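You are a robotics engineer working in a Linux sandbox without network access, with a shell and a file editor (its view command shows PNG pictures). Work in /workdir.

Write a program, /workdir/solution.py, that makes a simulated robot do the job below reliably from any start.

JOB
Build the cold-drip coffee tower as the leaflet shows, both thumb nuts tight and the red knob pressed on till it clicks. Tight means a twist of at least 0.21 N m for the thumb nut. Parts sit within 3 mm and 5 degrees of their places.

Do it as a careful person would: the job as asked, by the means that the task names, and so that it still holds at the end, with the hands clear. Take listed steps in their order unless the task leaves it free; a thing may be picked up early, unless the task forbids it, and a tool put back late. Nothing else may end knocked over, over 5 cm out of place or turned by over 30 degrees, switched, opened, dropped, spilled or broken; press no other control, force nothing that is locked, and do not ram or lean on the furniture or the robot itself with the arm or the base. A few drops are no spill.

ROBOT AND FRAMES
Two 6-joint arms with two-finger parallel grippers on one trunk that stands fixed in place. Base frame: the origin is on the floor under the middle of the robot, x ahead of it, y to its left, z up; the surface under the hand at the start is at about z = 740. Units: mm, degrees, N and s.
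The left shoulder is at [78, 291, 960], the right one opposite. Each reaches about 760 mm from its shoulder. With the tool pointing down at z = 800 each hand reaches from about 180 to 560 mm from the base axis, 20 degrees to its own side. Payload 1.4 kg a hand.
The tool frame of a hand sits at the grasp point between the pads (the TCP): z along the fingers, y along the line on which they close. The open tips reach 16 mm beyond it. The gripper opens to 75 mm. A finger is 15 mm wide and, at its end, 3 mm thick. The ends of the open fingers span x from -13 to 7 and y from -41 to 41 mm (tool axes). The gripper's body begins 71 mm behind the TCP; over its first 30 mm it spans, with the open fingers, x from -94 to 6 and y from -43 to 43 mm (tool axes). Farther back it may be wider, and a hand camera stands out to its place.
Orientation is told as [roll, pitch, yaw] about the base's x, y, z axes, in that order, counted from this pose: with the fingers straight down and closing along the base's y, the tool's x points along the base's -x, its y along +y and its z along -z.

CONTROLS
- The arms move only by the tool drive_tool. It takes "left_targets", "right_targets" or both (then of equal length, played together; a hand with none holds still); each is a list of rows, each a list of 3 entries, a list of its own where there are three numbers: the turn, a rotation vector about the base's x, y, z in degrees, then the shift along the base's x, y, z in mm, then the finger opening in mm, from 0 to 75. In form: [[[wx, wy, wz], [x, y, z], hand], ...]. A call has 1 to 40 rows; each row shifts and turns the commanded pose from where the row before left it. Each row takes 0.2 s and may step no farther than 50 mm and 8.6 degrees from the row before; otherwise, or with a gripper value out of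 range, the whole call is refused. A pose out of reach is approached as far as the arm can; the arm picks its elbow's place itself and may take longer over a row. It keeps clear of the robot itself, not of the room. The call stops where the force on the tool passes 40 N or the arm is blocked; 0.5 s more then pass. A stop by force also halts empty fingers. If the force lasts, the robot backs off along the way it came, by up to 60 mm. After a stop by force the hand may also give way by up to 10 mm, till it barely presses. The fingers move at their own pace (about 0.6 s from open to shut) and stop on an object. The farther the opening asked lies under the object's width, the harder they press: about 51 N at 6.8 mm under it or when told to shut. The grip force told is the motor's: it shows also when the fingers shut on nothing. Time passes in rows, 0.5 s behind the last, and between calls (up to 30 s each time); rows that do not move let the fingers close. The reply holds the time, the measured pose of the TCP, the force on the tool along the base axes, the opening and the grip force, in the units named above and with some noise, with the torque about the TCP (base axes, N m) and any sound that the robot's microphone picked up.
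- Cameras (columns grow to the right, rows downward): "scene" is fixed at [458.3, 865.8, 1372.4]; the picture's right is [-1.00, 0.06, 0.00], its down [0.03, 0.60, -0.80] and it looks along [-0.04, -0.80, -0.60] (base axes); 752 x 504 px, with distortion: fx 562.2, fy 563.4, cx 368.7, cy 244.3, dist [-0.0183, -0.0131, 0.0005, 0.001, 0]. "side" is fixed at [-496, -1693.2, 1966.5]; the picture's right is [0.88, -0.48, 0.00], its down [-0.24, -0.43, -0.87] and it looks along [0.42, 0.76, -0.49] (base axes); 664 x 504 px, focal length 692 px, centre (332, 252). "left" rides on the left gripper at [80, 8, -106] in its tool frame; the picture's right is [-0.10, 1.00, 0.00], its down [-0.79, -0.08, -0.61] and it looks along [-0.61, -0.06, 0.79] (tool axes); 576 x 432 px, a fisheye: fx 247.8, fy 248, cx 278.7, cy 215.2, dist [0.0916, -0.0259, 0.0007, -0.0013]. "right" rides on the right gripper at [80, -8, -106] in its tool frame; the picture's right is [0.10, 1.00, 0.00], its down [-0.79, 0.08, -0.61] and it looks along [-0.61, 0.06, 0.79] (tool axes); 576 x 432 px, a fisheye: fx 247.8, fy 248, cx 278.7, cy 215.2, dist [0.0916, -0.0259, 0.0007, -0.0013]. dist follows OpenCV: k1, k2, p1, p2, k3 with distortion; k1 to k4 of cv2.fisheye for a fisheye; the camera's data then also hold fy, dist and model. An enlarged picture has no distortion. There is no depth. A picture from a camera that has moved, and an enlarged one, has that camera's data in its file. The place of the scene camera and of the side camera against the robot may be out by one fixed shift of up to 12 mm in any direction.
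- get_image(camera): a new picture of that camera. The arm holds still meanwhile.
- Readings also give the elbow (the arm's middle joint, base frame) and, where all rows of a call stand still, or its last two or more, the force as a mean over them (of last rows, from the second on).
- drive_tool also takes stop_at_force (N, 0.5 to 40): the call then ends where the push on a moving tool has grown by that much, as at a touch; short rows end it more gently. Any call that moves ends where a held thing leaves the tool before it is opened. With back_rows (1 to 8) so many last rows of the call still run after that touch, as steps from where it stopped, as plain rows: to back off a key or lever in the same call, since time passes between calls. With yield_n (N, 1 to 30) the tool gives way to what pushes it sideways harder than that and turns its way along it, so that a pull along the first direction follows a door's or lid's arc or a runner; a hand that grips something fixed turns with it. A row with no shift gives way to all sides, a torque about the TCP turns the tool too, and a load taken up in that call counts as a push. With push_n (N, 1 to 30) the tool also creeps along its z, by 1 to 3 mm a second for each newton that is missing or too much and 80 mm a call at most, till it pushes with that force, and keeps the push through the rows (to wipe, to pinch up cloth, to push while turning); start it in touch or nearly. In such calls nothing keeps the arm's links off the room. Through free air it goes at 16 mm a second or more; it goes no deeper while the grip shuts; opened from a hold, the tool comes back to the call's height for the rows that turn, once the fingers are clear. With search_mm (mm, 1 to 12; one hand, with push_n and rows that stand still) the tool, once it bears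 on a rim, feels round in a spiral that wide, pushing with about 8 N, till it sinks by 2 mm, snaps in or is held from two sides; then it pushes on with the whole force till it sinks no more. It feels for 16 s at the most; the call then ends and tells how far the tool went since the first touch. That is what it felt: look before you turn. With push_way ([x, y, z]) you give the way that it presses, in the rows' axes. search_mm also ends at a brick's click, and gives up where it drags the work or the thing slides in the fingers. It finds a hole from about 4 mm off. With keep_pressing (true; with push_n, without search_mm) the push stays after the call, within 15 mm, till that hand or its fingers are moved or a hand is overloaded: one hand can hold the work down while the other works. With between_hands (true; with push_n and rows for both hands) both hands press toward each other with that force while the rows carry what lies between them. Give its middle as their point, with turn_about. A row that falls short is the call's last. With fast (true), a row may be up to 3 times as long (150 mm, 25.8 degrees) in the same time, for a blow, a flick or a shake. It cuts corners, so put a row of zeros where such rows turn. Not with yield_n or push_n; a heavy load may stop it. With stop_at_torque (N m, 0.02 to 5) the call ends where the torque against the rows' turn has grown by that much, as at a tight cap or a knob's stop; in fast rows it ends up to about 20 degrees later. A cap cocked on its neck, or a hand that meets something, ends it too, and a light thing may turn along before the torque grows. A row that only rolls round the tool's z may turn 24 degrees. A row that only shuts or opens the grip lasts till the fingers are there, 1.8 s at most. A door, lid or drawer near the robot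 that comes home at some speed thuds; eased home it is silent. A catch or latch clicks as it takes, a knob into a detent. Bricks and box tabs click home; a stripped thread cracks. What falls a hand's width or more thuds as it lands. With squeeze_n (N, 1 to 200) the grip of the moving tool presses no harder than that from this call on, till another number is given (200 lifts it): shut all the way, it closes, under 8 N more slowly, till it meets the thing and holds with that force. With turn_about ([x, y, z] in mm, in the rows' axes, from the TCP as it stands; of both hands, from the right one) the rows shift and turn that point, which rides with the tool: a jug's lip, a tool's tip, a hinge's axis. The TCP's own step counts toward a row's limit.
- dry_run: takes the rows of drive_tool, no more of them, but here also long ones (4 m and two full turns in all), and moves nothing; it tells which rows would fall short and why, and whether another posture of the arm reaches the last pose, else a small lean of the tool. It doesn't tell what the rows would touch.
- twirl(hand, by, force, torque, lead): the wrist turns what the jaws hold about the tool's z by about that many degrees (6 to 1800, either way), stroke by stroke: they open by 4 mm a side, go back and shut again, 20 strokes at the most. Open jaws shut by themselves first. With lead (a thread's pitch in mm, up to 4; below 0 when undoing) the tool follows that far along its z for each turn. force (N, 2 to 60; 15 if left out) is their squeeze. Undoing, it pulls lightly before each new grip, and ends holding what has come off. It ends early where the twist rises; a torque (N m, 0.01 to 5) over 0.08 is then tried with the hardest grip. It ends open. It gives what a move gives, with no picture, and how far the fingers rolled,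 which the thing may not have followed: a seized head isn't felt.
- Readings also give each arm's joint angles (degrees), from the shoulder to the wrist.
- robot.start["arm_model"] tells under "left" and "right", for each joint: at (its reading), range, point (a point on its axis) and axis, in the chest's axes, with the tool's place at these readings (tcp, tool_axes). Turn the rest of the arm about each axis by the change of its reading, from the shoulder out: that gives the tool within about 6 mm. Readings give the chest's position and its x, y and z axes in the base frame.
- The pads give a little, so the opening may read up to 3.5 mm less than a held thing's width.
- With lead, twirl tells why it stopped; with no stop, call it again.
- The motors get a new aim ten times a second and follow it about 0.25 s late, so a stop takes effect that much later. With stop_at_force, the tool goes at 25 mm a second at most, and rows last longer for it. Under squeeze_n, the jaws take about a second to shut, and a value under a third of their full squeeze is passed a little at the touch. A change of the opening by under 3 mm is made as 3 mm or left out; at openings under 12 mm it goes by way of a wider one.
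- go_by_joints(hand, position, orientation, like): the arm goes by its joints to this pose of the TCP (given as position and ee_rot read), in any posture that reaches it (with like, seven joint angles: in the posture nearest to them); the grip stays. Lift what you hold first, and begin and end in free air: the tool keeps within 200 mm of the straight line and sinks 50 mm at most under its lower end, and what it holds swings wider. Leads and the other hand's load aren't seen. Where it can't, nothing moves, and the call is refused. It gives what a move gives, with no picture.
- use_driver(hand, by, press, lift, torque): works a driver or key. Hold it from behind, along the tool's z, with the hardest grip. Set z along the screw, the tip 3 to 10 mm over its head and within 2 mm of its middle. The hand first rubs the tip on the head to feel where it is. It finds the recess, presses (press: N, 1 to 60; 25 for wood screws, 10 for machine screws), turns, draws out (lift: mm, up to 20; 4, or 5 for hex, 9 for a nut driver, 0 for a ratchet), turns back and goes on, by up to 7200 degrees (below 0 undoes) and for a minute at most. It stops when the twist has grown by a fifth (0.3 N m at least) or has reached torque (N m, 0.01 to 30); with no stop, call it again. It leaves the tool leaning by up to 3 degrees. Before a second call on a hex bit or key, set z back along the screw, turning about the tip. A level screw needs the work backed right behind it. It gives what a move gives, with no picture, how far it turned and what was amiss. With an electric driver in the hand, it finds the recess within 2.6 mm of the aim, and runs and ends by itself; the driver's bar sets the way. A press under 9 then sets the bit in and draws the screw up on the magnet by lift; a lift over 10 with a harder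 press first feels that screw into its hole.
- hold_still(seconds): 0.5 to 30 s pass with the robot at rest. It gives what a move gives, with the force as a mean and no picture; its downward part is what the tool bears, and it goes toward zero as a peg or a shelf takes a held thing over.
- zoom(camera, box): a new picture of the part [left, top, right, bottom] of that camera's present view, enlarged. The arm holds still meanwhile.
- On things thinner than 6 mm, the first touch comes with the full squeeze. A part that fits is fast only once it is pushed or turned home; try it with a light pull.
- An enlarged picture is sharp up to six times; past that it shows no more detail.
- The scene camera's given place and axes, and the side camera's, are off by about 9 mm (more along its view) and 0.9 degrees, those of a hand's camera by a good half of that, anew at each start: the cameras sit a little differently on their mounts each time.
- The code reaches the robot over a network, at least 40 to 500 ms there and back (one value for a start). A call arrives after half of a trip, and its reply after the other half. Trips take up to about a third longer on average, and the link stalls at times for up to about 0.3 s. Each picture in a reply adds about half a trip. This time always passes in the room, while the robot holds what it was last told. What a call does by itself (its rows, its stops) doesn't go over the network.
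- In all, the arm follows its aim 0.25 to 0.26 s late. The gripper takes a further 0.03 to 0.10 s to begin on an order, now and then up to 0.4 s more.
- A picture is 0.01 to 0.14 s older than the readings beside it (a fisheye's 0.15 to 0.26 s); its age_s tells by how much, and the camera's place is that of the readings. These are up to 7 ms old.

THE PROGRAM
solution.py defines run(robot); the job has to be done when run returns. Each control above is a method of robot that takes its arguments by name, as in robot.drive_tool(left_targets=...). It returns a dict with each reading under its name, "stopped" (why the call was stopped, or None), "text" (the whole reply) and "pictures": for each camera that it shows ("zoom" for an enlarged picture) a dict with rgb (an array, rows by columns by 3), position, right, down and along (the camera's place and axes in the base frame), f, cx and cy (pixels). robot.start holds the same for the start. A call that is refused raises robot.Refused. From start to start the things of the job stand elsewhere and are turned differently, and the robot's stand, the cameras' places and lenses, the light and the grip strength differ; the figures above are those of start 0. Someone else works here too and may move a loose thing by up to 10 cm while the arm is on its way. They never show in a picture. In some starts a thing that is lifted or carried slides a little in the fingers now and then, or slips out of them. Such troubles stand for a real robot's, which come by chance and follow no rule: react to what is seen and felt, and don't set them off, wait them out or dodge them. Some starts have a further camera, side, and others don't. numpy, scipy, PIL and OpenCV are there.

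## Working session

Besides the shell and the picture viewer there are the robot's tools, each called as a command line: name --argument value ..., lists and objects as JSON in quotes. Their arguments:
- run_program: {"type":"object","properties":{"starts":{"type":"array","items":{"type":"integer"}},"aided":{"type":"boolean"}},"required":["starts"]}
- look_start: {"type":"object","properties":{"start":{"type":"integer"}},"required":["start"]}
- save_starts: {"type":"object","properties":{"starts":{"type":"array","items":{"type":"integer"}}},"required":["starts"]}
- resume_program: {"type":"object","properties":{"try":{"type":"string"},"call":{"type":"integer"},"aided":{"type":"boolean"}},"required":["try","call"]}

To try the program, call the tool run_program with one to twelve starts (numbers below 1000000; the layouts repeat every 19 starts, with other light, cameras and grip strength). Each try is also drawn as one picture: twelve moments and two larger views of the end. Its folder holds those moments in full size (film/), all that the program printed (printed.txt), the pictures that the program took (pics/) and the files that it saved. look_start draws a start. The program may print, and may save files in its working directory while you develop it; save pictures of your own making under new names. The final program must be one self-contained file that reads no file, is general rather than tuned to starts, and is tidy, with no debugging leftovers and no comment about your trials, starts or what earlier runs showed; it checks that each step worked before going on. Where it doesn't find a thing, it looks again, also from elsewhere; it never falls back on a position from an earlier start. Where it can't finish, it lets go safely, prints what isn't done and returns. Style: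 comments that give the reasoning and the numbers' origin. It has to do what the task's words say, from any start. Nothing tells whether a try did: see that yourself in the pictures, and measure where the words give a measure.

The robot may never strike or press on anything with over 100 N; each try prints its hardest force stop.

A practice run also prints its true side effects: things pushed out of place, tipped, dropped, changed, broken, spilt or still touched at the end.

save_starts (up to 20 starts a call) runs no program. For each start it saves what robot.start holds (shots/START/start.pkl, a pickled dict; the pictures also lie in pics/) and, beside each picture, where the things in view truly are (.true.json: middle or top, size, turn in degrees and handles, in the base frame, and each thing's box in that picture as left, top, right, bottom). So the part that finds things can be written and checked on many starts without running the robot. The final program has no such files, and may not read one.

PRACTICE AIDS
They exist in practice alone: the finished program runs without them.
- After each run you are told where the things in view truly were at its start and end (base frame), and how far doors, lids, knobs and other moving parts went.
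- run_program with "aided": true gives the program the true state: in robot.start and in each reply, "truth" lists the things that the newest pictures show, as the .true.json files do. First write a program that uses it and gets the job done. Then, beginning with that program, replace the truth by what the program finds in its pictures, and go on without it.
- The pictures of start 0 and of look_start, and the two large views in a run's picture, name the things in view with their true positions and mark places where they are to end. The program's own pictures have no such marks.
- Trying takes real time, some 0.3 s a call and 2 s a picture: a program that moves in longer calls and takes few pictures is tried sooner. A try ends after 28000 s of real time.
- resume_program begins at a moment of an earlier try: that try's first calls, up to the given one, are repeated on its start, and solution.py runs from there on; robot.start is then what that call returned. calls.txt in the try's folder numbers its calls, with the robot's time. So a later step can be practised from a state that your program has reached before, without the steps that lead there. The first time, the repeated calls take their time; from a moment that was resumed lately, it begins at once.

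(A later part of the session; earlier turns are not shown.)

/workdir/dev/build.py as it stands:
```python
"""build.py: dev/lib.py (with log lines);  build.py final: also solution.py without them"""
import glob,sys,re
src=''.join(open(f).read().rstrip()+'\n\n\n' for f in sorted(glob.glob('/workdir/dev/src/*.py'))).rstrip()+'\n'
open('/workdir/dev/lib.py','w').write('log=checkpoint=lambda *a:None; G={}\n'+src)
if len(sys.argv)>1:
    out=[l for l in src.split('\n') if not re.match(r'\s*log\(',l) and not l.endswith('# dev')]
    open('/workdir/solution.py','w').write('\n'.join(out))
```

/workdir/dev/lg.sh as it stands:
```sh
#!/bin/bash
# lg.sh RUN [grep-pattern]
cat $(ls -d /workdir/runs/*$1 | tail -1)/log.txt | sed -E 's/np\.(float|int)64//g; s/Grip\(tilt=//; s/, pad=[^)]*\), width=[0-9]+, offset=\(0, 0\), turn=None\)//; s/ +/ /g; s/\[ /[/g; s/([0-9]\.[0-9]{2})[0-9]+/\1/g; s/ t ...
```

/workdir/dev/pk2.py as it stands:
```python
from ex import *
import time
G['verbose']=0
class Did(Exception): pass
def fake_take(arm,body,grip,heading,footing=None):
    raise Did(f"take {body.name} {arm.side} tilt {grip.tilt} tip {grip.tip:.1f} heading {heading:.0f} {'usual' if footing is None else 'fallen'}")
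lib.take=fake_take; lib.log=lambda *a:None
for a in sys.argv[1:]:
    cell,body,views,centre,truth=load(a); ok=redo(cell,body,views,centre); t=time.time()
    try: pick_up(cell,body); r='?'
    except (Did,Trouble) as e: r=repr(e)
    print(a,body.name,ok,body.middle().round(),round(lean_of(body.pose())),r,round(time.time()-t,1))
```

```bash
cd /workdir; for s in 68 69 70 71 72 73 74 75 204 205 206 207; do echo "== $s"; W=130 dev/lg.sh 047_start$s "TROUBLE|found|pick up"; done | head -150
```

```text
== 68
[62 r221] found reservoir [337.45 -83.91 768.19] 90 truth [([337.0, -88.0, 769.0], 160.0, 90)] base [([446.0, 27.0, 852.0], 154.0,
[62 r224] pick up reservoir right 5, tip=21.4, pad=(1.5, 0, 12), width=56, offset=(0, 0), turn=0) 70.38 0 0
[120 r351] found nut 2 [297.14 5.98 746.84] 180 truth [([299.0, 2.0, 747.0], 37.0, 180)] base [([446.0, 27.0, 852.0], 154.0, 0)]
[120 r355] pick up nut 2 right 20, tip=1 60 0 0
[181 r494] found cup [303.41 145.05 770.23] 59 truth [([311.0, 140.0, 771.0], -82.0, 59)] base [([446.0, 27.0, 852.0], 154.0, 0)]
[222 r571] pick up cup left -22, tip=36.45, pad=(1.5, 0, 12), width=56, offset=(0, 0), turn=0) -12.64 18 0
[227 r577] TROUBLE cup the cup is not where it was truth [([339.0, 159.0, 768.0], -44.0, 68)] base [([446.0, 27.0, 852.0], 154.0, 
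[233 r607] found cup [334.22 163.45 767.26] 69 truth [([339.0, 159.0, 768.0], -44.0, 68)] base [([446.0, 27.0, 852.0], 154.0, 0)]
[297 r708] found knob [221.7 -134.15 747.18] 180 truth [] base [([446.0, 27.0, 852.0], 154.0, 0)]
[297 r709] pick up knob right -22, tip=1 30 0 0
[361 r801] found short 1 [498.3 318.34 748.3 ] 91 truth [([615.0, 226.0, 785.0], -78.0, 0), ([498.0, 314.0, 760.0], 129.0, 90)] ba
[361 r802] pick up short 1 left 20, tip=2.00, pad=(1.5, 0, 12), width=18, offset=(0, 0), turn=0) 39.80 0 0
== 69
[60 r447] found knob [357.3 -12.21 747.05] 0 truth [] base [([580.0, -5.0, 852.0], -175.0, 0)]
[81 r488] found lid [336.67 42.33 748.57] 0 truth [([346.0, 39.0, 748.0], -136.0, 0)] base [([580.0, -5.0, 852.0], -175.0, 0)]
[100 r542] found collar [435.87 123.64 748.63] 0 truth [([445.0, 120.0, 748.0], 164.0, 0)] base [([580.0, -5.0, 852.0], -175.0, 0)
[159 r705] TROUBLE disc test limit truth [([538.0, -79.0, 759.0], -161.0, 156)] base [([580.0, -5.0, 852.0], -175.0, 0)]
[222 r840] TROUBLE disc test limit truth [([538.0, -79.0, 759.0], -161.0, 156)] base [([580.0, -5.0, 852.0], -175.0, 0)]
[222 r840] TROUBLE disc GIVEN UP truth [([538.0, -79.0, 759.0], -161.0, 156)] base [([580.0, -5.0, 852.0], -175.0, 0)]
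[300 r967] TROUBLE nut 1 test limit truth [([605.0, 241.0, 754.0], -180.0, 90)] base [([580.0, -5.0, 852.0], -175.0, 0)]
[361 r1076] TROUBLE nut 1 test limit truth [([605.0, 241.0, 754.0], -180.0, 90)] base [([580.0, -5.0, 852.0], -175.0, 0)]
[361 r1076] TROUBLE nut 1 GIVEN UP truth [([605.0, 241.0, 754.0], -180.0, 90)] base [([580.0, -5.0, 852.0], -175.0, 0)]
== 70
[64 r422] found knob [407.15 -95.78 747.05] 0 truth [] base [([527.0, 103.0, 852.0], 21.0, 0)]
[87 r508] found carafe [371.82 28.66 768.54] 91 truth [([364.0, 26.0, 768.0], -35.0, 90)] base [([527.0, 103.0, 852.0], 21.0, 0)]
[126 r583] found lid [356.42 263.92 748.53] 0 truth [([349.0, 260.0, 748.0], 139.0, 0)] base [([527.0, 103.0, 852.0], 21.0, 0)]
[126 r583] TROUBLE shelf 2 drop no plan truth [([695.0, 197.0, 746.0], -84.0, 0), ([297.0, 287.0, 746.0], -100.0, 0)] base [([527.
[148 r622] found short 2 [318.13 188.25 748.12] 91 truth [([311.0, 184.0, 748.0], 106.0, 90), ([514.0, 277.0, 785.0], -83.0, 0)] b
[148 r624] pick up short 2 left -10, tip=2.00, pad=(1.5, 0, 12), width=18, offset=(0, 0), turn=0) 16.20 0 -0.25
== 71
[61 r296] found long 1 [414.22 70.86 748.93] 90 truth [([570.0, 346.0, 800.0], -107.0, 0), ([416.0, 67.0, 748.0], 177.0, 90)] base
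[83 r338] pick up long 1 left 5, tip=2.00, pad=(1.5, 0, 12), width=18, offset=(0, 0), turn=0) -93.12 0 0
[134 r433] TROUBLE disc drop the disc slipped out of the fingers truth [([235.0, -226.0, 748.0], 101.0, 0)] base [([290.0, 71.0, 8
[140 r447] found disc [229.77 -221.74 748.53] 0 truth [([235.0, -226.0, 748.0], 101.0, 0)] base [([290.0, 71.0, 852.0], -172.0, 0)
[162 r519] found carafe [361.63 -82.56 767.79] 90 truth [([364.0, -88.0, 768.0], -21.0, 90)] base [([290.0, 71.0, 852.0], -172.0, 
[162 r522] pick up carafe right 5, tip=21.1, pad=(1.5, 0, 12), width=56, offset=(0, 0), turn=0) 69.10 0 0
[219 r624] found short 1 [322.63 249.46 760.05] 90 truth [([541.0, 251.0, 785.0], -107.0, 0), ([330.0, 244.0, 760.0], 94.0, 90)] b
[219 r626] pick up short 1 left -22, tip=2.00, pad=(1.5, 0, 12), width=18, offset=(0, 0), turn=0) 3.84 0 0
[326 r843] found shelf 2 [172.57 -93.04 759.13] 42 truth [([392.0, 236.0, 746.0], -85.0, 0), ([473.0, 154.0, 778.0], 95.0, 107)] b
[348 r871] TROUBLE shelf 2 room made truth [([392.0, 236.0, 746.0], -85.0, 0), ([473.0, 154.0, 778.0], 95.0, 107)] base [([290.0, 
[367 r893] TROUBLE shelf 2 room made truth [([392.0, 236.0, 746.0], -85.0, 0), ([473.0, 154.0, 778.0], 95.0, 107)] base [([290.0, 
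[367 r893] TROUBLE shelf 2 GIVEN UP truth [([392.0, 236.0, 746.0], -85.0, 0), ([473.0, 154.0, 778.0], 95.0, 107)] base [([290.0, 7
== 72
[61 r225] found nut 2 [270.75 120.41 747.15] 180 truth [([267.0, 118.0, 747.0], -66.0, 180)] base [([365.0, 100.0, 852.0], -98.0, 
[61 r228] pick up nut 2 right 5, tip=1 60 0 0
[122 r358] found short 2 [448.19 28.32 756.07] 103 truth [([446.0, 27.0, 756.0], -103.0, 77), ([492.0, 275.0, 785.0], -90.0, 0)] b
[122 r360] pick up short 2 right 5, tip=2.00, pad=(1.5, 0, 12), width=18, offset=(0, 0), turn=0) 15.65 0 0
[165 r441] TROUBLE carafe drop the carafe is not where it was truth [([211.0, 10.0, 767.0], -160.0, 90)] base [([365.0, 100.0, 852
[173 r469] found carafe [212.13 13.43 767.01] 90 truth [([211.0, 10.0, 767.0], -160.0, 90)] base [([365.0, 100.0, 852.0], -98.0, 0
[173 r471] pick up carafe right 42, tip=21.1, pad=(1.5, 0, 12), width=56, offset=(0, 0), turn=0) 109.50 18 -0.25
[232 r579] found nut 1 [493.05 39.45 747.02] 0 truth [([486.0, 35.0, 747.0], 8.0, 0)] base [([365.0, 100.0, 852.0], -98.0, 0)]
[253 r608] found short 1 [401.76 354.91 749.02] 89 truth [([517.0, 34.0, 748.0], 23.0, 90), ([399.0, 351.0, 748.0], -15.0, 90)] ba
[253 r610] pick up short 1 left 5, tip=2.00, pad=(1.5, 0, 12), width=18, offset=(0, 0), turn=0) 74.65 0 0
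== 73
[63 r134] found nut 2 [576.41 -97.15 747.24] 180 truth [([323.0, 298.0, 747.0], -28.0, 0)] base [([431.0, 72.0, 852.0], -96.0, 0)]
[63 r136] pick up nut 2 right 42, tip=1 15 0 0
[117 r276] found reservoir [314.82 -14.02 771.1 ] 58 truth [([317.0, -14.0, 771.0], 20.0, 58)] base [([431.0, 72.0, 852.0], -96.0,
[162 r373] found lid [365.91 135.88 757.92] 157 truth [([366.0, 139.0, 758.0], 10.0, 157)] base [([431.0, 72.0, 852.0], -96.0, 0)]
[162 r379] pick up lid left 20, tip=1 -15 0 0
[248 r544] found nut 1 [592.5 169.13 754.88] 90 truth [([591.0, 169.0, 754.0], -74.0, 90)] base [([431.0, 72.0, 852.0], -96.0, 0)]
[269 r573] TROUBLE nut 1 the nut is out of reach truth [([591.0, 169.0, 754.0], -74.0, 90)] base [([431.0, 72.0, 852.0], -96.0, 0)
[269 r573] TROUBLE nut 1 the nut is out of reach truth [([591.0, 169.0, 754.0], -74.0, 90)] base [([431.0, 72.0, 852.0], -96.0, 0)
[269 r573] TROUBLE nut 1 GIVEN UP truth [([591.0, 169.0, 754.0], -74.0, 90)] base [([431.0, 72.0, 852.0], -96.0, 0)]
== 74
[63 r426] found nut 2 [438.27 -20.5 747.01] 0 truth [([436.0, -23.0, 747.0], 104.0, 0)] base [([437.0, -130.0, 852.0], -90.0, 0)]
[85 r467] found long 2 [511.23 7.28 748.19] 91 truth [([510.0, 5.0, 748.0], -72.0, 90), ([559.0, 141.0, 800.0], -72.0, 0)] base [(
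[85 r469] pick up long 2 right 20, tip=2.00, pad=(1.5, 0, 12), width=18, offset=(0, 0), turn=0) 18.92 0 0
[163 r645] found reservoir [359.88 116.08 768.42] 90 truth [([361.0, 110.0, 769.0], -3.0, 90)] base [([437.0, -130.0, 852.0], -90.
[163 r646] pick up reservoir left 5, tip=21.4, pad=(1.5, 0, 12), width=56, offset=(0, 0), turn=0) -92.52 0 0
[226 r764] found carafe [552.1 -10.42 768.51] 91 truth [([550.0, -15.0, 768.0], -162.0, 90)] base [([437.0, -130.0, 852.0], -90.0,
[226 r765] pick up carafe left 20, tip=21.1, pad=(1.5, 0, 12), width=56, offset=(0, 0), turn=0) -70.71 18 0
[290 r858] found knob [358.36 153.25 747.55] 180 truth [] base [([437.0, -130.0, 852.0], -90.0, 0)]
[290 r859] pick up knob left 5, tip=1 -30 0 0
[295 r864] TROUBLE knob the knob is not where it was truth [] base [([437.0, -130.0, 852.0], -90.0, 0)]
[301 r874] found knob [395.16 231.59 747.88] 180 truth [] base [([437.0, -130.0, 852.0], -90.0, 0)]
[301 r876] pick up knob left 48, tip=1 -15 0 0
== 75
[62 r210] found short 2 [547.08 230.1 748.46] 91 truth [([551.0, 228.0, 748.0], -106.0, 90), ([475.0, 184.0, 785.0], -92.0, 0)] ba
[62 r211] pick up short 2 left 32, tip=2.00, pad=(1.5, 0, 12), width=18, offset=(0, 0), turn=0) -16.26 0 0
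[124 r350] found nut 1 [364.57 283.98 747.06] 0 truth [([369.0, 281.0, 747.0], -143.0, 0)] base [([398.0, -16.0, 852.0], -22.0, 0)
[145 r388] found short 1 [560.95 247.59 748.7 ] 91 truth [([422.0, -141.0, 775.0], -83.0, 180), ([564.0, 244.0, 748.0], -68.0, 90)
[145 r389] pick up short 1 left 20, tip=2.00, pad=(1.5, 0, 12), width=18, offset=(0, 0), turn=0) 22.72 0 0
[200 r492] found shelf 2 [395.79 190.24 746.01] 0 truth [([401.0, 188.0, 746.0], 81.0, 0), ([291.0, 181.0, 746.0], -123.0, 0)] bas
[235 r626] found carafe [547.44 102.09 767.88] 90 truth [([552.0, 99.0, 768.0], -22.0, 90)] base [([398.0, -16.0, 852.0], -22.0, 0
== 204
[61 r301] found lid [480.33 -235.91 748.79] 180 truth [([479.0, -240.0, 748.0], 166.0, 180)] base [([290.0, 71.0, 852.0], -172.0, 
[61 r308] pick up lid right 20, tip=1 15 0 0
[120 r423] found nut 1 [371.38 -48.46 747.03] 0 truth [([372.0, -52.0, 747.0], -1.0, 0)] base [([290.0, 71.0, 852.0], -172.0, 0)]
[143 r483] found collar [384.97 335.95 756.84] 22 truth [([383.0, 332.0, 755.0], -55.0, 22)] base [([290.0, 71.0, 852.0], -172.0, 
[183 r546] found disc [225.89 -52.88 748.27] 179 truth [([228.0, -56.0, 748.0], 65.0, 180)] base [([290.0, 71.0, 852.0], -172.0, 0
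[183 r548] pick up disc right -22, tip=1 -15 0 0
[245 r665] found knob [419.37 -371.21 752.32] 90 truth [] base [([290.0, 71.0, 852.0], -172.0, 0)]
[264 r691] pick up knob right 5, tip=5.0, pad=(1.5, 0, 12), width=24, offset=(0, 0), turn=0) -109.65 0 0
== 205
[86 r170] found knob [187.23 -98.15 747. ] 180 truth [] base [([365.0, 100.0, 852.0], -98.0, 0)]
[93 r196] TROUBLE knob the fingers did not get round the carafe truth [] base [([365.0, 100.0, 852.0], -98.0, 0)]
[99 r218] found carafe [214.12 -23.85 776.95] 0 truth [([211.0, -25.0, 777.0], 166.0, 0)] base [([365.0, 100.0, 852.0], -98.0, 0)]
[107 r243] TROUBLE knob the fingers did not get round the carafe truth [] base [([365.0, 100.0, 852.0], -98.0, 0)]
[107 r243] TROUBLE knob GIVEN UP truth [] base [([365.0, 100.0, 852.0], -98.0, 0)]
== 206
[64 r331] found knob [353.34 -125.35 752.67] 84 truth [] base [([431.0, 72.0, 852.0], -96.0, 0)]
[64 r335] pick up knob left 42, tip=5.0, pad=(1.5, 0, 12), width=24, offset=(0, 0), turn=0) -61.13 0 0
[93 r378] TROUBLE knob the fingers did not close well on the knob truth [] base [([431.0, 72.0, 852.0], -96.0, 0)]
[94 r384] TROUBLE knob the hands find no way to pass the knob truth [] base [([431.0, 72.0, 852.0], -96.0, 0)]
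[94 r384] TROUBLE knob GIVEN UP truth [] base [([431.0, 72.0, 852.0], -96.0, 0)]
== 207
[59 r127] found disc [487.62 98.8 748.58] 0 truth [([485.0, 99.0, 748.0], 45.0, 0)] base [([437.0, -130.0, 852.0], -90.0, 0)]
[80 r187] found collar [508.31 -95.8 759.96] 155 truth [([504.0, -97.0, 759.0], 131.0, 154)] base [([437.0, -130.0, 852.0], -90.0,
[80 r189] pick up collar right 42, tip=1 0 0 0
[174 r549] found carafe [349.82 4.03 768.06] 91 truth [([347.0, 3.0, 768.0], -57.0, 90)] base [([437.0, -130.0, 852.0], -90.0, 0)]
[218 r627] found nut 1 [424.55 -137.72 766.09] 169 truth [([288.0, -98.0, 747.0], 127.0, 0)] base [([437.0, -130.0, 852.0], -90.0,
[218 r631] pick up nut 1 right 20, tip=1 0 0 0
[219 r635] TROUBLE nut 1 the right arm was stopped on its way: stopped in row 18 (right hand): the force on the tool passed its li
[219 r637] pick up nut 1 right 20, tip=1 0 0 0
[220 r640] TROUBLE nut 1 the right arm was stopped on its way: stopped in row 15 (right hand): the force on the tool passed its li
[220 r640] TROUBLE nut 1 GIVEN UP truth [([288.0, -98.0, 747.0], 127.0, 0)] base [([440.0, -123.0, 857.0], -90.0, 4)]
```

```bash
cd /workdir/dev; (timeout 550 python3 pk2.py 047_start68:62 047_start68:120 047_start68:181 047_start68:297 047_start68:361 047_start70:148 047_start71:162 047_start71:219 047_start206:64 047_start207:80 > /tmp/a.txt 2>&1 &) ; timeout 550 python3 pk2.py 047_start72:61 047_start72:122 047_start72:173 047_start73:63 047_start73:162 047_start74:85 047_start74:163 047_start74:226 047_start74:290 047_start204:183; cat /tmp/a.txt
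```

```text
047_start72:61 nut 2 True [271. 120. 747.] 180 Did('take nut 2 right tilt 5 tip 1.0 heading 60 fallen') 20.0
047_start72:122 short 2 True [450.  29. 754.] 76 Did('take short 2 left tilt 68 tip 45.0 heading 15 usual') 0.3
047_start72:173 carafe True [212.  13. 767.] 90 Did('take carafe right tilt 42 tip 21.1 heading 110 fallen') 1.5
047_start73:63 nut 2 True [576. -97. 747.] 180 Did('take nut 2 right tilt 42 tip 1.0 heading 15 fallen') 22.1
047_start73:162 lid True [367. 137. 758.] 157 Did('take lid left tilt 20 tip 1.0 heading -15 fallen') 28.1
047_start74:85 long 2 True [511.   7. 748.] 91 Did('take long 2 right tilt 20 tip 2.0 heading 19 fallen') 2.8
047_start74:163 reservoir True [360. 116. 768.] 90 Did('take reservoir left tilt -10 tip 21.4 heading -93 fallen') 13.5
047_start74:226 carafe True [552. -10. 769.] 91 Did('take carafe right tilt 5 tip 21.1 heading 109 fallen') 14.5
047_start74:290 knob True [358. 153. 748.] 180 Did('take knob left tilt 20 tip 1.0 heading -30 fallen') 25.3
047_start204:183 disc True [226. -53. 748.] 179 Did('take disc right tilt -22 tip 1.0 heading -15 fallen') 22.7
047_start68:62 reservoir True [335. -82. 768.] 90 Did('take reservoir right tilt 5 tip 21.4 heading 71 fallen') 6.3
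047_start68:120 nut 2 True [297.   6. 747.] 180 Did('take nut 2 right tilt 20 tip 1.0 heading 60 fallen') 21.0
047_start68:181 cup True [303. 145. 770.] 59 Did('take shelf 2 left tilt -10 tip 2.5 heading 77 usual') 2.9
047_start68:297 knob True [ 222. -134.  747.] 180 Did('take knob right tilt -22 tip 1.0 heading 30 fallen') 13.3
047_start68:361 short 1 True [499. 318. 751.] 88 Did('take short 1 left tilt 20 tip 2.0 heading 41 fallen') 0.4
047_start70:148 short 2 True [318. 188. 748.] 91 Did('take short 2 left tilt -10 tip 2.0 heading 16 fallen') 3.1
047_start71:162 carafe True [362. -83. 768.] 90 Did('take carafe right tilt 5 tip 21.1 heading 69 fallen') 10.1
047_start71:219 short 1 True [323. 249. 760.] 90 Did('take short 1 left tilt 5 tip 2.0 heading 4 fallen') 5.4
047_start206:64 knob True [ 354. -125.  753.] 84 Did('take knob right tilt -10 tip 5.0 heading 119 fallen') 8.8
047_start207:80 collar True [508. -96. 760.] 155 Did('take collar right tilt 42 tip 1.0 heading 0 fallen') 32.7
```

```bash
cd /workdir; python3 dev/build.py && cp dev/sol_drop2.py solution.py
```

```text
(no output)
```

run_program --starts '[205,206,207,208,209,210,76,77,78,79]' --aided true

```text
start 205: the program ran to its end; ended at 303 s after 139 calls; force stops 0; side effects: cd dial is still touched; picture: runs/048_start205/film.png
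truly, at the start (base frame, mm): dripper base middle [365.0, 100.0, 852.0], turned -98.0 degrees; long spacer middle [492.0, 425.0, 800.0], turned -90.0 degrees; short spacer middle [492.0, 325.0, 785.0], turned -90.0 degrees; walnut shelf middle [327.0, 282.0, 746.0], turned 148.0 degrees; long spacer middle [492.0, 375.0, 800.0], turned -90.0 degrees; short spacer middle [492.0, 275.0, 785.0], turned -90.0 degrees; walnut shelf middle [647.0, 214.0, 746.0], turned -69.0 degrees; coffee carafe middle [211.0, -25.0, 777.0], turned 166.0 degrees; filter cup middle [306.0, -63.0, 773.0], turned 146.0 degrees; mesh filter middle [496.0, 133.0, 754.0], turned 102.0 degrees; shower disc middle [367.0, -161.0, 748.0], turned 0.0 degrees; seat collar middle [418.0, -258.0, 748.0], turned -78.0 degrees; water reservoir middle [440.0, -72.0, 779.0], turned -15.0 degrees; valve rod middle [492.0, 225.0, 799.0], turned -90.0 degrees; reservoir lid middle [284.0, -310.0, 748.0], turned 64.0 degrees; thumb nut middle [232.0, 57.0, 747.0], turned 166.0 degrees
truly, at the end (base frame, mm): dripper base middle [365.0, 100.0, 852.0], turned -98.0 degrees; long spacer middle [492.0, 425.0, 800.0], turned -90.0 degrees; short spacer middle [492.0, 325.0, 785.0], turned -90.0 degrees; walnut shelf middle [327.0, 282.0, 746.0], turned 148.0 degrees; long spacer middle [492.0, 375.0, 800.0], turned -90.0 degrees; short spacer middle [492.0, 275.0, 785.0], turned -90.0 degrees; walnut shelf middle [647.0, 214.0, 746.0], turned -69.0 degrees; coffee carafe middle [211.0, -25.0, 777.0], turned 166.0 degrees; filter cup middle [306.0, -63.0, 773.0], turned 146.0 degrees; mesh filter middle [496.0, 133.0, 754.0], turned 102.0 degrees; shower disc middle [367.0, -161.0, 748.0], turned 0.0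 degrees; seat collar middle [418.0, -258.0, 748.0], turned -78.0 degrees; water reservoir middle [440.0, -72.0, 779.0], turned -15.0 degrees; valve rod middle [492.0, 225.0, 799.0], turned -90.0 degrees; reservoir lid middle [284.0, -310.0, 748.0], turned 64.0 degrees; thumb nut middle [474.0, 36.0, 747.0], turned -134.0 degrees

start 206: the program ran to its end; ended at 764 s after 338 calls; force stops 0; side effects: none; picture: runs/048_start206/film.png
truly, at the start (base frame, mm): dripper base middle [431.0, 72.0, 852.0], turned -96.0 degrees; long spacer middle [517.0, 417.0, 800.0], turned -66.0 degrees; short spacer middle [558.0, 326.0, 785.0], turned -66.0 degrees; walnut shelf middle [597.0, 123.0, 746.0], turned 17.0 degrees; long spacer middle [537.0, 372.0, 800.0], turned -66.0 degrees; short spacer middle [578.0, 280.0, 785.0], turned -66.0 degrees; walnut shelf middle [272.0, 126.0, 746.0], turned 103.0 degrees; coffee carafe middle [393.0, -346.0, 777.0], turned 177.0 degrees; filter cup middle [499.0, -260.0, 773.0], turned 134.0 degrees; mesh filter middle [431.0, -60.0, 754.0], turned -84.0 degrees; shower disc middle [507.0, -142.0, 748.0], turned 176.0 degrees; seat collar middle [405.0, -161.0, 748.0], turned -138.0 degrees; water reservoir middle [485.0, -383.0, 779.0], turned -142.0 degrees; valve rod middle [599.0, 235.0, 799.0], turned -66.0 degrees; reservoir lid middle [275.0, -46.0, 748.0], turned 64.0 degrees; thumb nut middle [323.0, 298.0, 747.0], turned -28.0 degrees
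truly, at the end (base frame, mm): dripper base middle [431.0, 72.0, 852.0], turned -96.0 degrees; long spacer middle [517.0, 417.0, 800.0], turned -66.0 degrees; short spacer middle [558.0, 326.0, 785.0], turned -66.0 degrees; walnut shelf middle [597.0, 123.0, 746.0], turned 17.0 degrees; long spacer middle [537.0, 372.0, 800.0], turned -66.0 degrees; short spacer middle [578.0, 280.0, 785.0], turned -66.0 degrees; walnut shelf middle [272.0, 126.0, 746.0], turned 103.0 degrees; coffee carafe middle [393.0, -346.0, 777.0], turned 177.0 degrees; filter cup middle [338.0, -218.0, 773.0], turned 150.0 degrees; mesh filter middle [431.0, -60.0, 754.0], turned -84.0 degrees; shower disc middle [422.0, -159.0, 748.0], turned 102.0 degrees; seat collar middle [503.0, 216.0, 748.0], turned -163.0 degrees; water reservoir middle [485.0, -383.0, 779.0], turned -142.0 degrees; valve rod middle [599.0, 235.0, 799.0], turned -66.0 degrees; reservoir lid middle [441.0, 347.0, 748.0], turned -22.0 degrees; thumb nut middle [343.0, 215.0, 747.0], turned 151.0 degrees

start 207: the program ran to its end; ended at 777 s after 251 calls; force stops 0; side effects: cd nut0 is still touched; picture: runs/048_start207/film.png
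truly, at the start (base frame, mm): dripper base middle [437.0, -130.0, 852.0], turned -90.0 degrees; long spacer middle [544.0, 189.0, 800.0], turned -72.0 degrees; short spacer middle [574.0, 94.0, 785.0], turned -72.0 degrees; walnut shelf middle [424.0, 92.0, 746.0], turned -93.0 degrees; long spacer middle [559.0, 141.0, 800.0], turned -72.0 degrees; short spacer middle [590.0, 46.0, 785.0], turned -72.0 degrees; walnut shelf middle [295.0, 130.0, 746.0], turned 112.0 degrees; coffee carafe middle [535.0, -364.0, 777.0], turned -19.0 degrees; filter cup middle [543.0, -183.0, 773.0], turned -26.0 degrees; mesh filter middle [629.0, -76.0, 754.0], turned 5.0 degrees; shower disc middle [453.0, -419.0, 748.0], turned -98.0 degrees; seat collar middle [435.0, -531.0, 748.0], turned 101.0 degrees; water reservoir middle [336.0, -253.0, 779.0], turned 1.0 degrees; valve rod middle [605.0, -1.0, 799.0], turned -72.0 degrees; reservoir lid middle [332.0, -377.0, 748.0], turned 24.0 degrees; thumb nut middle [288.0, -98.0, 747.0], turned 127.0 degrees
truly, at the end (base frame, mm): dripper base middle [437.0, -130.0, 852.0], turned -90.0 degrees; long spacer middle [544.0, 189.0, 800.0], turned -72.0 degrees; short spacer middle [574.0, 94.0, 785.0], turned -72.0 degrees; walnut shelf middle [424.0, 92.0, 746.0], turned -93.0 degrees; long spacer middle [559.0, 141.0, 800.0], turned -72.0 degrees; short spacer middle [590.0, 46.0, 785.0], turned -72.0 degrees; walnut shelf middle [292.0, 129.0, 746.0], turned 113.0 degrees; coffee carafe middle [431.0, 350.0, 768.0], turned 103.0 degrees; filter cup middle [543.0, -183.0, 773.0], turned -26.0 degrees; mesh filter middle [629.0, -76.0, 754.0], turned 5.0 degrees; shower disc middle [506.0, 108.0, 748.0], turned 33.0 degrees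; seat collar middle [458.0, -387.0, 748.0], turned 43.0 degrees; water reservoir middle [336.0, -253.0, 779.0], turned 1.0 degrees; valve rod middle [605.0, -1.0, 799.0], turned -72.0 degrees; reservoir lid middle [332.0, -377.0, 748.0], turned 24.0 degrees; thumb nut middle [512.0, 38.0, 793.0], turned 76.0 degrees

start 208: the program ran to its end; ended at 682 s after 280 calls; force stops 0; side effects: none; picture: runs/048_start208/film.png
truly, at the start (base frame, mm): dripper base middle [398.0, -16.0, 852.0], turned -22.0 degrees; long spacer middle [480.0, 334.0, 800.0], turned -92.0 degrees; short spacer middle [476.0, 234.0, 785.0], turned -92.0 degrees; walnut shelf middle [561.0, 102.0, 746.0], turned 87.0 degrees; long spacer middle [478.0, 284.0, 800.0], turned -92.0 degrees; short spacer middle [474.0, 184.0, 785.0], turned -92.0 degrees; walnut shelf middle [291.0, 181.0, 746.0], turned -123.0 degrees; coffee carafe middle [411.0, -367.0, 777.0], turned -62.0 degrees; filter cup middle [576.0, -47.0, 773.0], turned 67.0 degrees; mesh filter middle [353.0, -177.0, 754.0], turned 70.0 degrees; shower disc middle [342.0, -268.0, 748.0], turned 31.0 degrees; seat collar middle [242.0, -264.0, 748.0], turned 161.0 degrees; water reservoir middle [356.0, -499.0, 779.0], turned -156.0 degrees; valve rod middle [472.0, 134.0, 799.0], turned -92.0 degrees; reservoir lid middle [246.0, -128.0, 748.0], turned -78.0 degrees; thumb nut middle [402.0, 199.0, 747.0], turned -121.0 degrees
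truly, at the end (base frame, mm): dripper base middle [398.0, -16.0, 852.0], turned -22.0 degrees; long spacer middle [480.0, 334.0, 800.0], turned -92.0 degrees; short spacer middle [476.0, 234.0, 785.0], turned -92.0 degrees; walnut shelf middle [561.0, 102.0, 746.0], turned 87.0 degrees; long spacer middle [478.0, 284.0, 800.0], turned -92.0 degrees; short spacer middle [474.0, 184.0, 785.0], turned -92.0 degrees; walnut shelf middle [291.0, 181.0, 746.0], turned -123.0 degrees; coffee carafe middle [363.0, 317.0, 777.0], turned -83.0 degrees; filter cup middle [576.0, -47.0, 773.0], turned 67.0 degrees; mesh filter middle [363.0, -83.0, 754.0], turned 33.0 degrees; shower disc middle [305.0, -166.0, 748.0], turned 43.0 degrees; seat collar middle [425.0, -164.0, 748.0], turned 150.0 degrees; water reservoir middle [356.0, -499.0, 779.0], turned -156.0 degrees; valve rod middle [472.0, 134.0, 799.0], turned -92.0 degrees; reservoir lid middle [370.0, 113.0, 748.0], turned 62.0 degrees; thumb nut middle [402.0, 199.0, 747.0], turned -121.0 degrees

start 209: the program ran to its end; ended at 491 s after 240 calls; force stops 0; side effects: none; picture: runs/048_start209/film.png
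truly, at the start (base frame, mm): dripper base middle [381.0, 41.0, 852.0], turned -92.0 degrees; long spacer middle [570.0, 311.0, 800.0], turned -67.0 degrees; short spacer middle [609.0, 219.0, 785.0], turned -67.0 degrees; walnut shelf middle [433.0, 332.0, 746.0], turned -93.0 degrees; long spacer middle [589.0, 265.0, 800.0], turned -67.0 degrees; short spacer middle [628.0, 173.0, 785.0], turned -67.0 degrees; walnut shelf middle [212.0, 304.0, 746.0], turned 80.0 degrees; coffee carafe middle [263.0, 16.0, 777.0], turned 3.0 degrees; filter cup middle [350.0, -361.0, 773.0], turned -100.0 degrees; mesh filter middle [255.0, -249.0, 754.0], turned -115.0 degrees; shower disc middle [488.0, -273.0, 748.0], turned -101.0 degrees; seat collar middle [476.0, -358.0, 748.0], turned -3.0 degrees; water reservoir middle [442.0, -139.0, 779.0], turned -32.0 degrees; valve rod middle [648.0, 127.0, 799.0], turned -67.0 degrees; reservoir lid middle [339.0, -104.0, 748.0], turned 123.0 degrees; thumb nut middle [660.0, 437.0, 747.0], turned 158.0 degrees
truly, at the end (base frame, mm): dripper base middle [381.0, 41.0, 852.0], turned -92.0 degrees; long spacer middle [570.0, 311.0, 800.0], turned -67.0 degrees; short spacer middle [609.0, 219.0, 785.0], turned -67.0 degrees; walnut shelf middle [433.0, 332.0, 746.0], turned -93.0 degrees; long spacer middle [589.0, 265.0, 800.0], turned -67.0 degrees; short spacer middle [628.0, 173.0, 785.0], turned -67.0 degrees; walnut shelf middle [212.0, 304.0, 746.0], turned 80.0 degrees; coffee carafe middle [263.0, 16.0, 777.0], turned 3.0 degrees; filter cup middle [350.0, -361.0, 773.0], turned -100.0 degrees; mesh filter middle [506.0, 78.0, 754.0], turned -19.0 degrees; shower disc middle [487.0, -282.0, 748.0], turned -107.0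 degrees; seat collar middle [476.0, -358.0, 748.0], turned -3.0 degrees; water reservoir middle [510.0, -234.0, 768.0], turned 63.0 degrees; valve rod middle [648.0, 127.0, 799.0], turned -67.0 degrees; reservoir lid middle [353.0, -186.0, 748.0], turned 73.0 degrees; thumb nut middle [660.0, 437.0, 747.0], turned 158.0 degrees

start 210: the program ran to its end; ended at 540 s after 209 calls; force stops 0; side effects: none; picture: runs/048_start210/film.png
truly, at the start (base frame, mm): dripper base middle [388.0, -67.0, 852.0], turned 94.0 degrees; long spacer middle [688.0, 201.0, 800.0], turned -106.0 degrees; short spacer middle [660.0, 105.0, 785.0], turned -106.0 degrees; walnut shelf middle [485.0, 146.0, 746.0], turned -89.0 degrees; long spacer middle [674.0, 153.0, 800.0], turned -106.0 degrees; short spacer middle [646.0, 57.0, 785.0], turned -106.0 degrees; walnut shelf middle [359.0, 214.0, 746.0], turned -94.0 degrees; coffee carafe middle [522.0, -110.0, 777.0], turned 167.0 degrees; filter cup middle [535.0, -292.0, 773.0], turned -86.0 degrees; mesh filter middle [490.0, -208.0, 754.0], turned 55.0 degrees; shower disc middle [271.0, -357.0, 748.0], turned 27.0 degrees; seat collar middle [391.0, -324.0, 748.0], turned 128.0 degrees; water reservoir middle [501.0, -464.0, 779.0], turned 177.0 degrees; valve rod middle [632.0, 9.0, 799.0], turned -106.0 degrees; reservoir lid middle [390.0, -225.0, 748.0], turned 79.0 degrees; thumb nut middle [288.0, -19.0, 747.0], turned -8.0 degrees
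truly, at the end (base frame, mm): dripper base middle [388.0, -67.0, 852.0], turned 94.0 degrees; long spacer middle [688.0, 201.0, 800.0], turned -106.0 degrees; short spacer middle [660.0, 105.0, 785.0], turned -106.0 degrees; walnut shelf middle [483.0, 147.0, 746.0], turned -91.0 degrees; long spacer middle [674.0, 153.0, 800.0], turned -106.0 degrees; short spacer middle [646.0, 57.0, 785.0], turned -106.0 degrees; walnut shelf middle [359.0, 214.0, 746.0], turned -94.0 degrees; coffee carafe middle [410.0, 87.0, 777.0], turned 138.0 degrees; filter cup middle [535.0, -292.0, 773.0], turned -86.0 degrees; mesh filter middle [495.0, -208.0, 754.0], turned 31.0 degrees; shower disc middle [500.0, -347.0, 748.0], turned 35.0 degrees; seat collar middle [544.0, 121.0, 748.0], turned -28.0 degrees; water reservoir middle [501.0, -464.0, 779.0], turned 177.0 degrees; valve rod middle [632.0, 9.0, 799.0], turned -106.0 degrees; reservoir lid middle [390.0, -225.0, 748.0], turned 79.0 degrees; thumb nut middle [469.0, -187.0, 747.0], turned 10.0 degrees

start 76: the program ran to its end; ended at 553 s after 252 calls; force stops 0; side effects: none; picture: runs/048_start76/film.png
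truly, at the start (base frame, mm): dripper base middle [381.0, 42.0, 852.0], turned -92.0 degrees; long spacer middle [569.0, 311.0, 800.0], turned -67.0 degrees; short spacer middle [609.0, 219.0, 785.0], turned -67.0 degrees; walnut shelf middle [433.0, 332.0, 746.0], turned -93.0 degrees; long spacer middle [589.0, 265.0, 800.0], turned -67.0 degrees; short spacer middle [628.0, 173.0, 785.0], turned -67.0 degrees; walnut shelf middle [212.0, 304.0, 746.0], turned 80.0 degrees; coffee carafe middle [263.0, 16.0, 777.0], turned 3.0 degrees; filter cup middle [350.0, -361.0, 773.0], turned -100.0 degrees; mesh filter middle [255.0, -249.0, 754.0], turned -115.0 degrees; shower disc middle [488.0, -273.0, 748.0], turned -101.0 degrees; seat collar middle [476.0, -358.0, 748.0], turned -3.0 degrees; water reservoir middle [442.0, -139.0, 779.0], turned -32.0 degrees; valve rod middle [648.0, 127.0, 799.0], turned -67.0 degrees; reservoir lid middle [339.0, -104.0, 748.0], turned 123.0 degrees; thumb nut middle [660.0, 437.0, 747.0], turned 158.0 degrees
truly, at the end (base frame, mm): dripper base middle [381.0, 42.0, 852.0], turned -92.0 degrees; long spacer middle [569.0, 311.0, 800.0], turned -67.0 degrees; short spacer middle [418.0, -84.0, 775.0], turned -124.0 degrees; walnut shelf middle [483.0, 281.0, 746.0], turned -85.0 degrees; long spacer middle [589.0, 265.0, 800.0], turned -67.0 degrees; short spacer middle [628.0, 173.0, 785.0], turned -67.0 degrees; walnut shelf middle [212.0, 304.0, 746.0], turned 80.0 degrees; coffee carafe middle [263.0, 16.0, 777.0], turned 3.0 degrees; filter cup middle [373.0, -226.0, 773.0], turned 107.0 degrees; mesh filter middle [255.0, -249.0, 754.0], turned -115.0 degrees; shower disc middle [488.0, -273.0, 748.0], turned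 -101.0 degrees; seat collar middle [486.0, 11.0, 748.0], turned -50.0 degrees; water reservoir middle [442.0, -139.0, 779.0], turned -32.0 degrees; valve rod middle [648.0, 127.0, 799.0], turned -67.0 degrees; reservoir lid middle [339.0, -104.0, 748.0], turned 123.0 degrees; thumb nut middle [660.0, 437.0, 747.0], turned 158.0 degrees

start 77: the program ran to its end; ended at 727 s after 310 calls; force stops 0; side effects: none; picture: runs/048_start77/film.png
truly, at the start (base frame, mm): dripper base middle [388.0, -67.0, 852.0], turned 94.0 degrees; long spacer middle [688.0, 201.0, 800.0], turned -106.0 degrees; short spacer middle [660.0, 105.0, 785.0], turned -106.0 degrees; walnut shelf middle [485.0, 146.0, 746.0], turned -89.0 degrees; long spacer middle [674.0, 153.0, 800.0], turned -106.0 degrees; short spacer middle [646.0, 57.0, 785.0], turned -106.0 degrees; walnut shelf middle [359.0, 214.0, 746.0], turned -94.0 degrees; coffee carafe middle [522.0, -110.0, 777.0], turned 167.0 degrees; filter cup middle [535.0, -292.0, 773.0], turned -86.0 degrees; mesh filter middle [490.0, -208.0, 754.0], turned 55.0 degrees; shower disc middle [271.0, -357.0, 748.0], turned 27.0 degrees; seat collar middle [391.0, -324.0, 748.0], turned 128.0 degrees; water reservoir middle [501.0, -464.0, 779.0], turned 177.0 degrees; valve rod middle [632.0, 9.0, 799.0], turned -106.0 degrees; reservoir lid middle [390.0, -225.0, 748.0], turned 79.0 degrees; thumb nut middle [288.0, -19.0, 747.0], turned -8.0 degrees
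truly, at the end (base frame, mm): dripper base middle [388.0, -67.0, 852.0], turned 94.0 degrees; long spacer middle [472.0, -136.0, 790.0], turned 172.0 degrees; short spacer middle [659.0, 106.0, 785.0], turned -114.0 degrees; walnut shelf middle [485.0, 146.0, 746.0], turned -89.0 degrees; long spacer middle [472.0, -77.0, 790.0], turned -179.0 degrees; short spacer middle [432.0, 203.0, 775.0], turned -172.0 degrees; walnut shelf middle [359.0, 214.0, 746.0], turned -94.0 degrees; coffee carafe middle [524.0, -111.0, 777.0], turned 165.0 degrees; filter cup middle [535.0, -292.0, 773.0], turned -86.0 degrees; mesh filter middle [490.0, -208.0, 754.0], turned 55.0 degrees; shower disc middle [271.0, -357.0, 748.0], turned 27.0 degrees; seat collar middle [391.0, -324.0, 748.0], turned 128.0 degrees; water reservoir middle [299.0, 62.0, 779.0], turned 81.0 degrees; valve rod middle [632.0, 9.0, 799.0], turned -106.0 degrees; reservoir lid middle [390.0, -225.0, 748.0], turned 79.0 degrees; thumb nut middle [288.0, -19.0, 747.0], turned -8.0 degrees

start 78: the program ran to its end; ended at 372 s after 158 calls; force stops 0; side effects: cd cup is still touched; picture: runs/048_start78/film.png
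truly, at the start (base frame, mm): dripper base middle [395.0, 35.0, 852.0], turned -51.0 degrees; long spacer middle [497.0, 379.0, 800.0], turned -94.0 degrees; short spacer middle [491.0, 279.0, 785.0], turned -94.0 degrees; walnut shelf middle [402.0, 236.0, 746.0], turned -91.0 degrees; long spacer middle [494.0, 329.0, 800.0], turned -94.0 degrees; short spacer middle [488.0, 229.0, 785.0], turned -94.0 degrees; walnut shelf middle [240.0, 265.0, 746.0], turned 65.0 degrees; coffee carafe middle [560.0, -16.0, 777.0], turned 155.0 degrees; filter cup middle [466.0, -162.0, 773.0], turned -111.0 degrees; mesh filter middle [370.0, -267.0, 754.0], turned 126.0 degrees; shower disc middle [269.0, -316.0, 748.0], turned -86.0 degrees; seat collar middle [453.0, -246.0, 748.0], turned -99.0 degrees; water reservoir middle [424.0, -401.0, 779.0], turned 89.0 degrees; valve rod middle [484.0, 179.0, 799.0], turned -94.0 degrees; reservoir lid middle [278.0, -140.0, 748.0], turned -154.0 degrees; thumb nut middle [566.0, 161.0, 747.0], turned -114.0 degrees
truly, at the end (base frame, mm): dripper base middle [395.0, 35.0, 852.0], turned -51.0 degrees; long spacer middle [497.0, 379.0, 800.0], turned -94.0 degrees; short spacer middle [491.0, 279.0, 785.0], turned -94.0 degrees; walnut shelf middle [402.0, 236.0, 746.0], turned -91.0 degrees; long spacer middle [494.0, 329.0, 800.0], turned -94.0 degrees; short spacer middle [488.0, 229.0, 785.0], turned -94.0 degrees; walnut shelf middle [240.0, 265.0, 746.0], turned 65.0 degrees; coffee carafe middle [560.0, -16.0, 777.0], turned 155.0 degrees; filter cup middle [479.0, -250.0, 880.0], turned 95.0 degrees; mesh filter middle [370.0, -267.0, 754.0], turned 126.0 degrees; shower disc middle [269.0, -316.0, 748.0], turned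 -86.0 degrees; seat collar middle [453.0, -246.0, 748.0], turned -99.0 degrees; water reservoir middle [424.0, -401.0, 779.0], turned 89.0 degrees; valve rod middle [484.0, 179.0, 799.0], turned -94.0 degrees; reservoir lid middle [520.0, 72.0, 748.0], turned -158.0 degrees; thumb nut middle [564.0, 162.0, 747.0], turned -121.0 degrees

start 79: the program ran to its end; ended at 650 s after 310 calls; force stops 0; side effects: none; picture: runs/048_start79/film.png
truly, at the start (base frame, mm): dripper base middle [457.0, -13.0, 852.0], turned -141.0 degrees; long spacer middle [539.0, 344.0, 800.0], turned -85.0 degrees; short spacer middle [548.0, 244.0, 785.0], turned -85.0 degrees; walnut shelf middle [429.0, 205.0, 746.0], turned -89.0 degrees; long spacer middle [543.0, 294.0, 800.0], turned -85.0 degrees; short spacer middle [553.0, 194.0, 785.0], turned -85.0 degrees; walnut shelf middle [329.0, 180.0, 746.0], turned -78.0 degrees; coffee carafe middle [661.0, -37.0, 777.0], turned 98.0 degrees; filter cup middle [286.0, -162.0, 773.0], turned 16.0 degrees; mesh filter middle [410.0, -328.0, 754.0], turned 124.0 degrees; shower disc middle [446.0, -227.0, 748.0], turned -89.0 degrees; seat collar middle [497.0, -477.0, 748.0], turned 137.0 degrees; water reservoir middle [505.0, -371.0, 779.0], turned -70.0 degrees; valve rod middle [557.0, 144.0, 799.0], turned -85.0 degrees; reservoir lid middle [336.0, -427.0, 748.0], turned -134.0 degrees; thumb nut middle [283.0, 19.0, 747.0], turned -13.0 degrees
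truly, at the end (base frame, mm): dripper base middle [457.0, -13.0, 852.0], turned -141.0 degrees; long spacer middle [375.0, -101.0, 790.0], turned 53.0 degrees; short spacer middle [550.0, 244.0, 785.0], turned -85.0 degrees; walnut shelf middle [429.0, 205.0, 746.0], turned -89.0 degrees; long spacer middle [545.0, 294.0, 800.0], turned -85.0 degrees; short spacer middle [459.0, -139.0, 775.0], turned 158.0 degrees; walnut shelf middle [329.0, 180.0, 746.0], turned -78.0 degrees; coffee carafe middle [661.0, -37.0, 777.0], turned 98.0 degrees; filter cup middle [317.0, -100.0, 773.0], turned -1.0 degrees; mesh filter middle [410.0, -328.0, 754.0], turned 124.0 degrees; shower disc middle [446.0, -227.0, 748.0], turned -89.0 degrees; seat collar middle [497.0, -477.0, 748.0], turned 137.0 degrees; water reservoir middle [505.0, -371.0, 779.0], turned -70.0 degrees; valve rod middle [558.0, 144.0, 799.0], turned -85.0 degrees; reservoir lid middle [333.0, 13.0, 748.0], turned -1.0 degrees; thumb nut middle [282.0, 18.0, 747.0], turned -13.0 degrees
```

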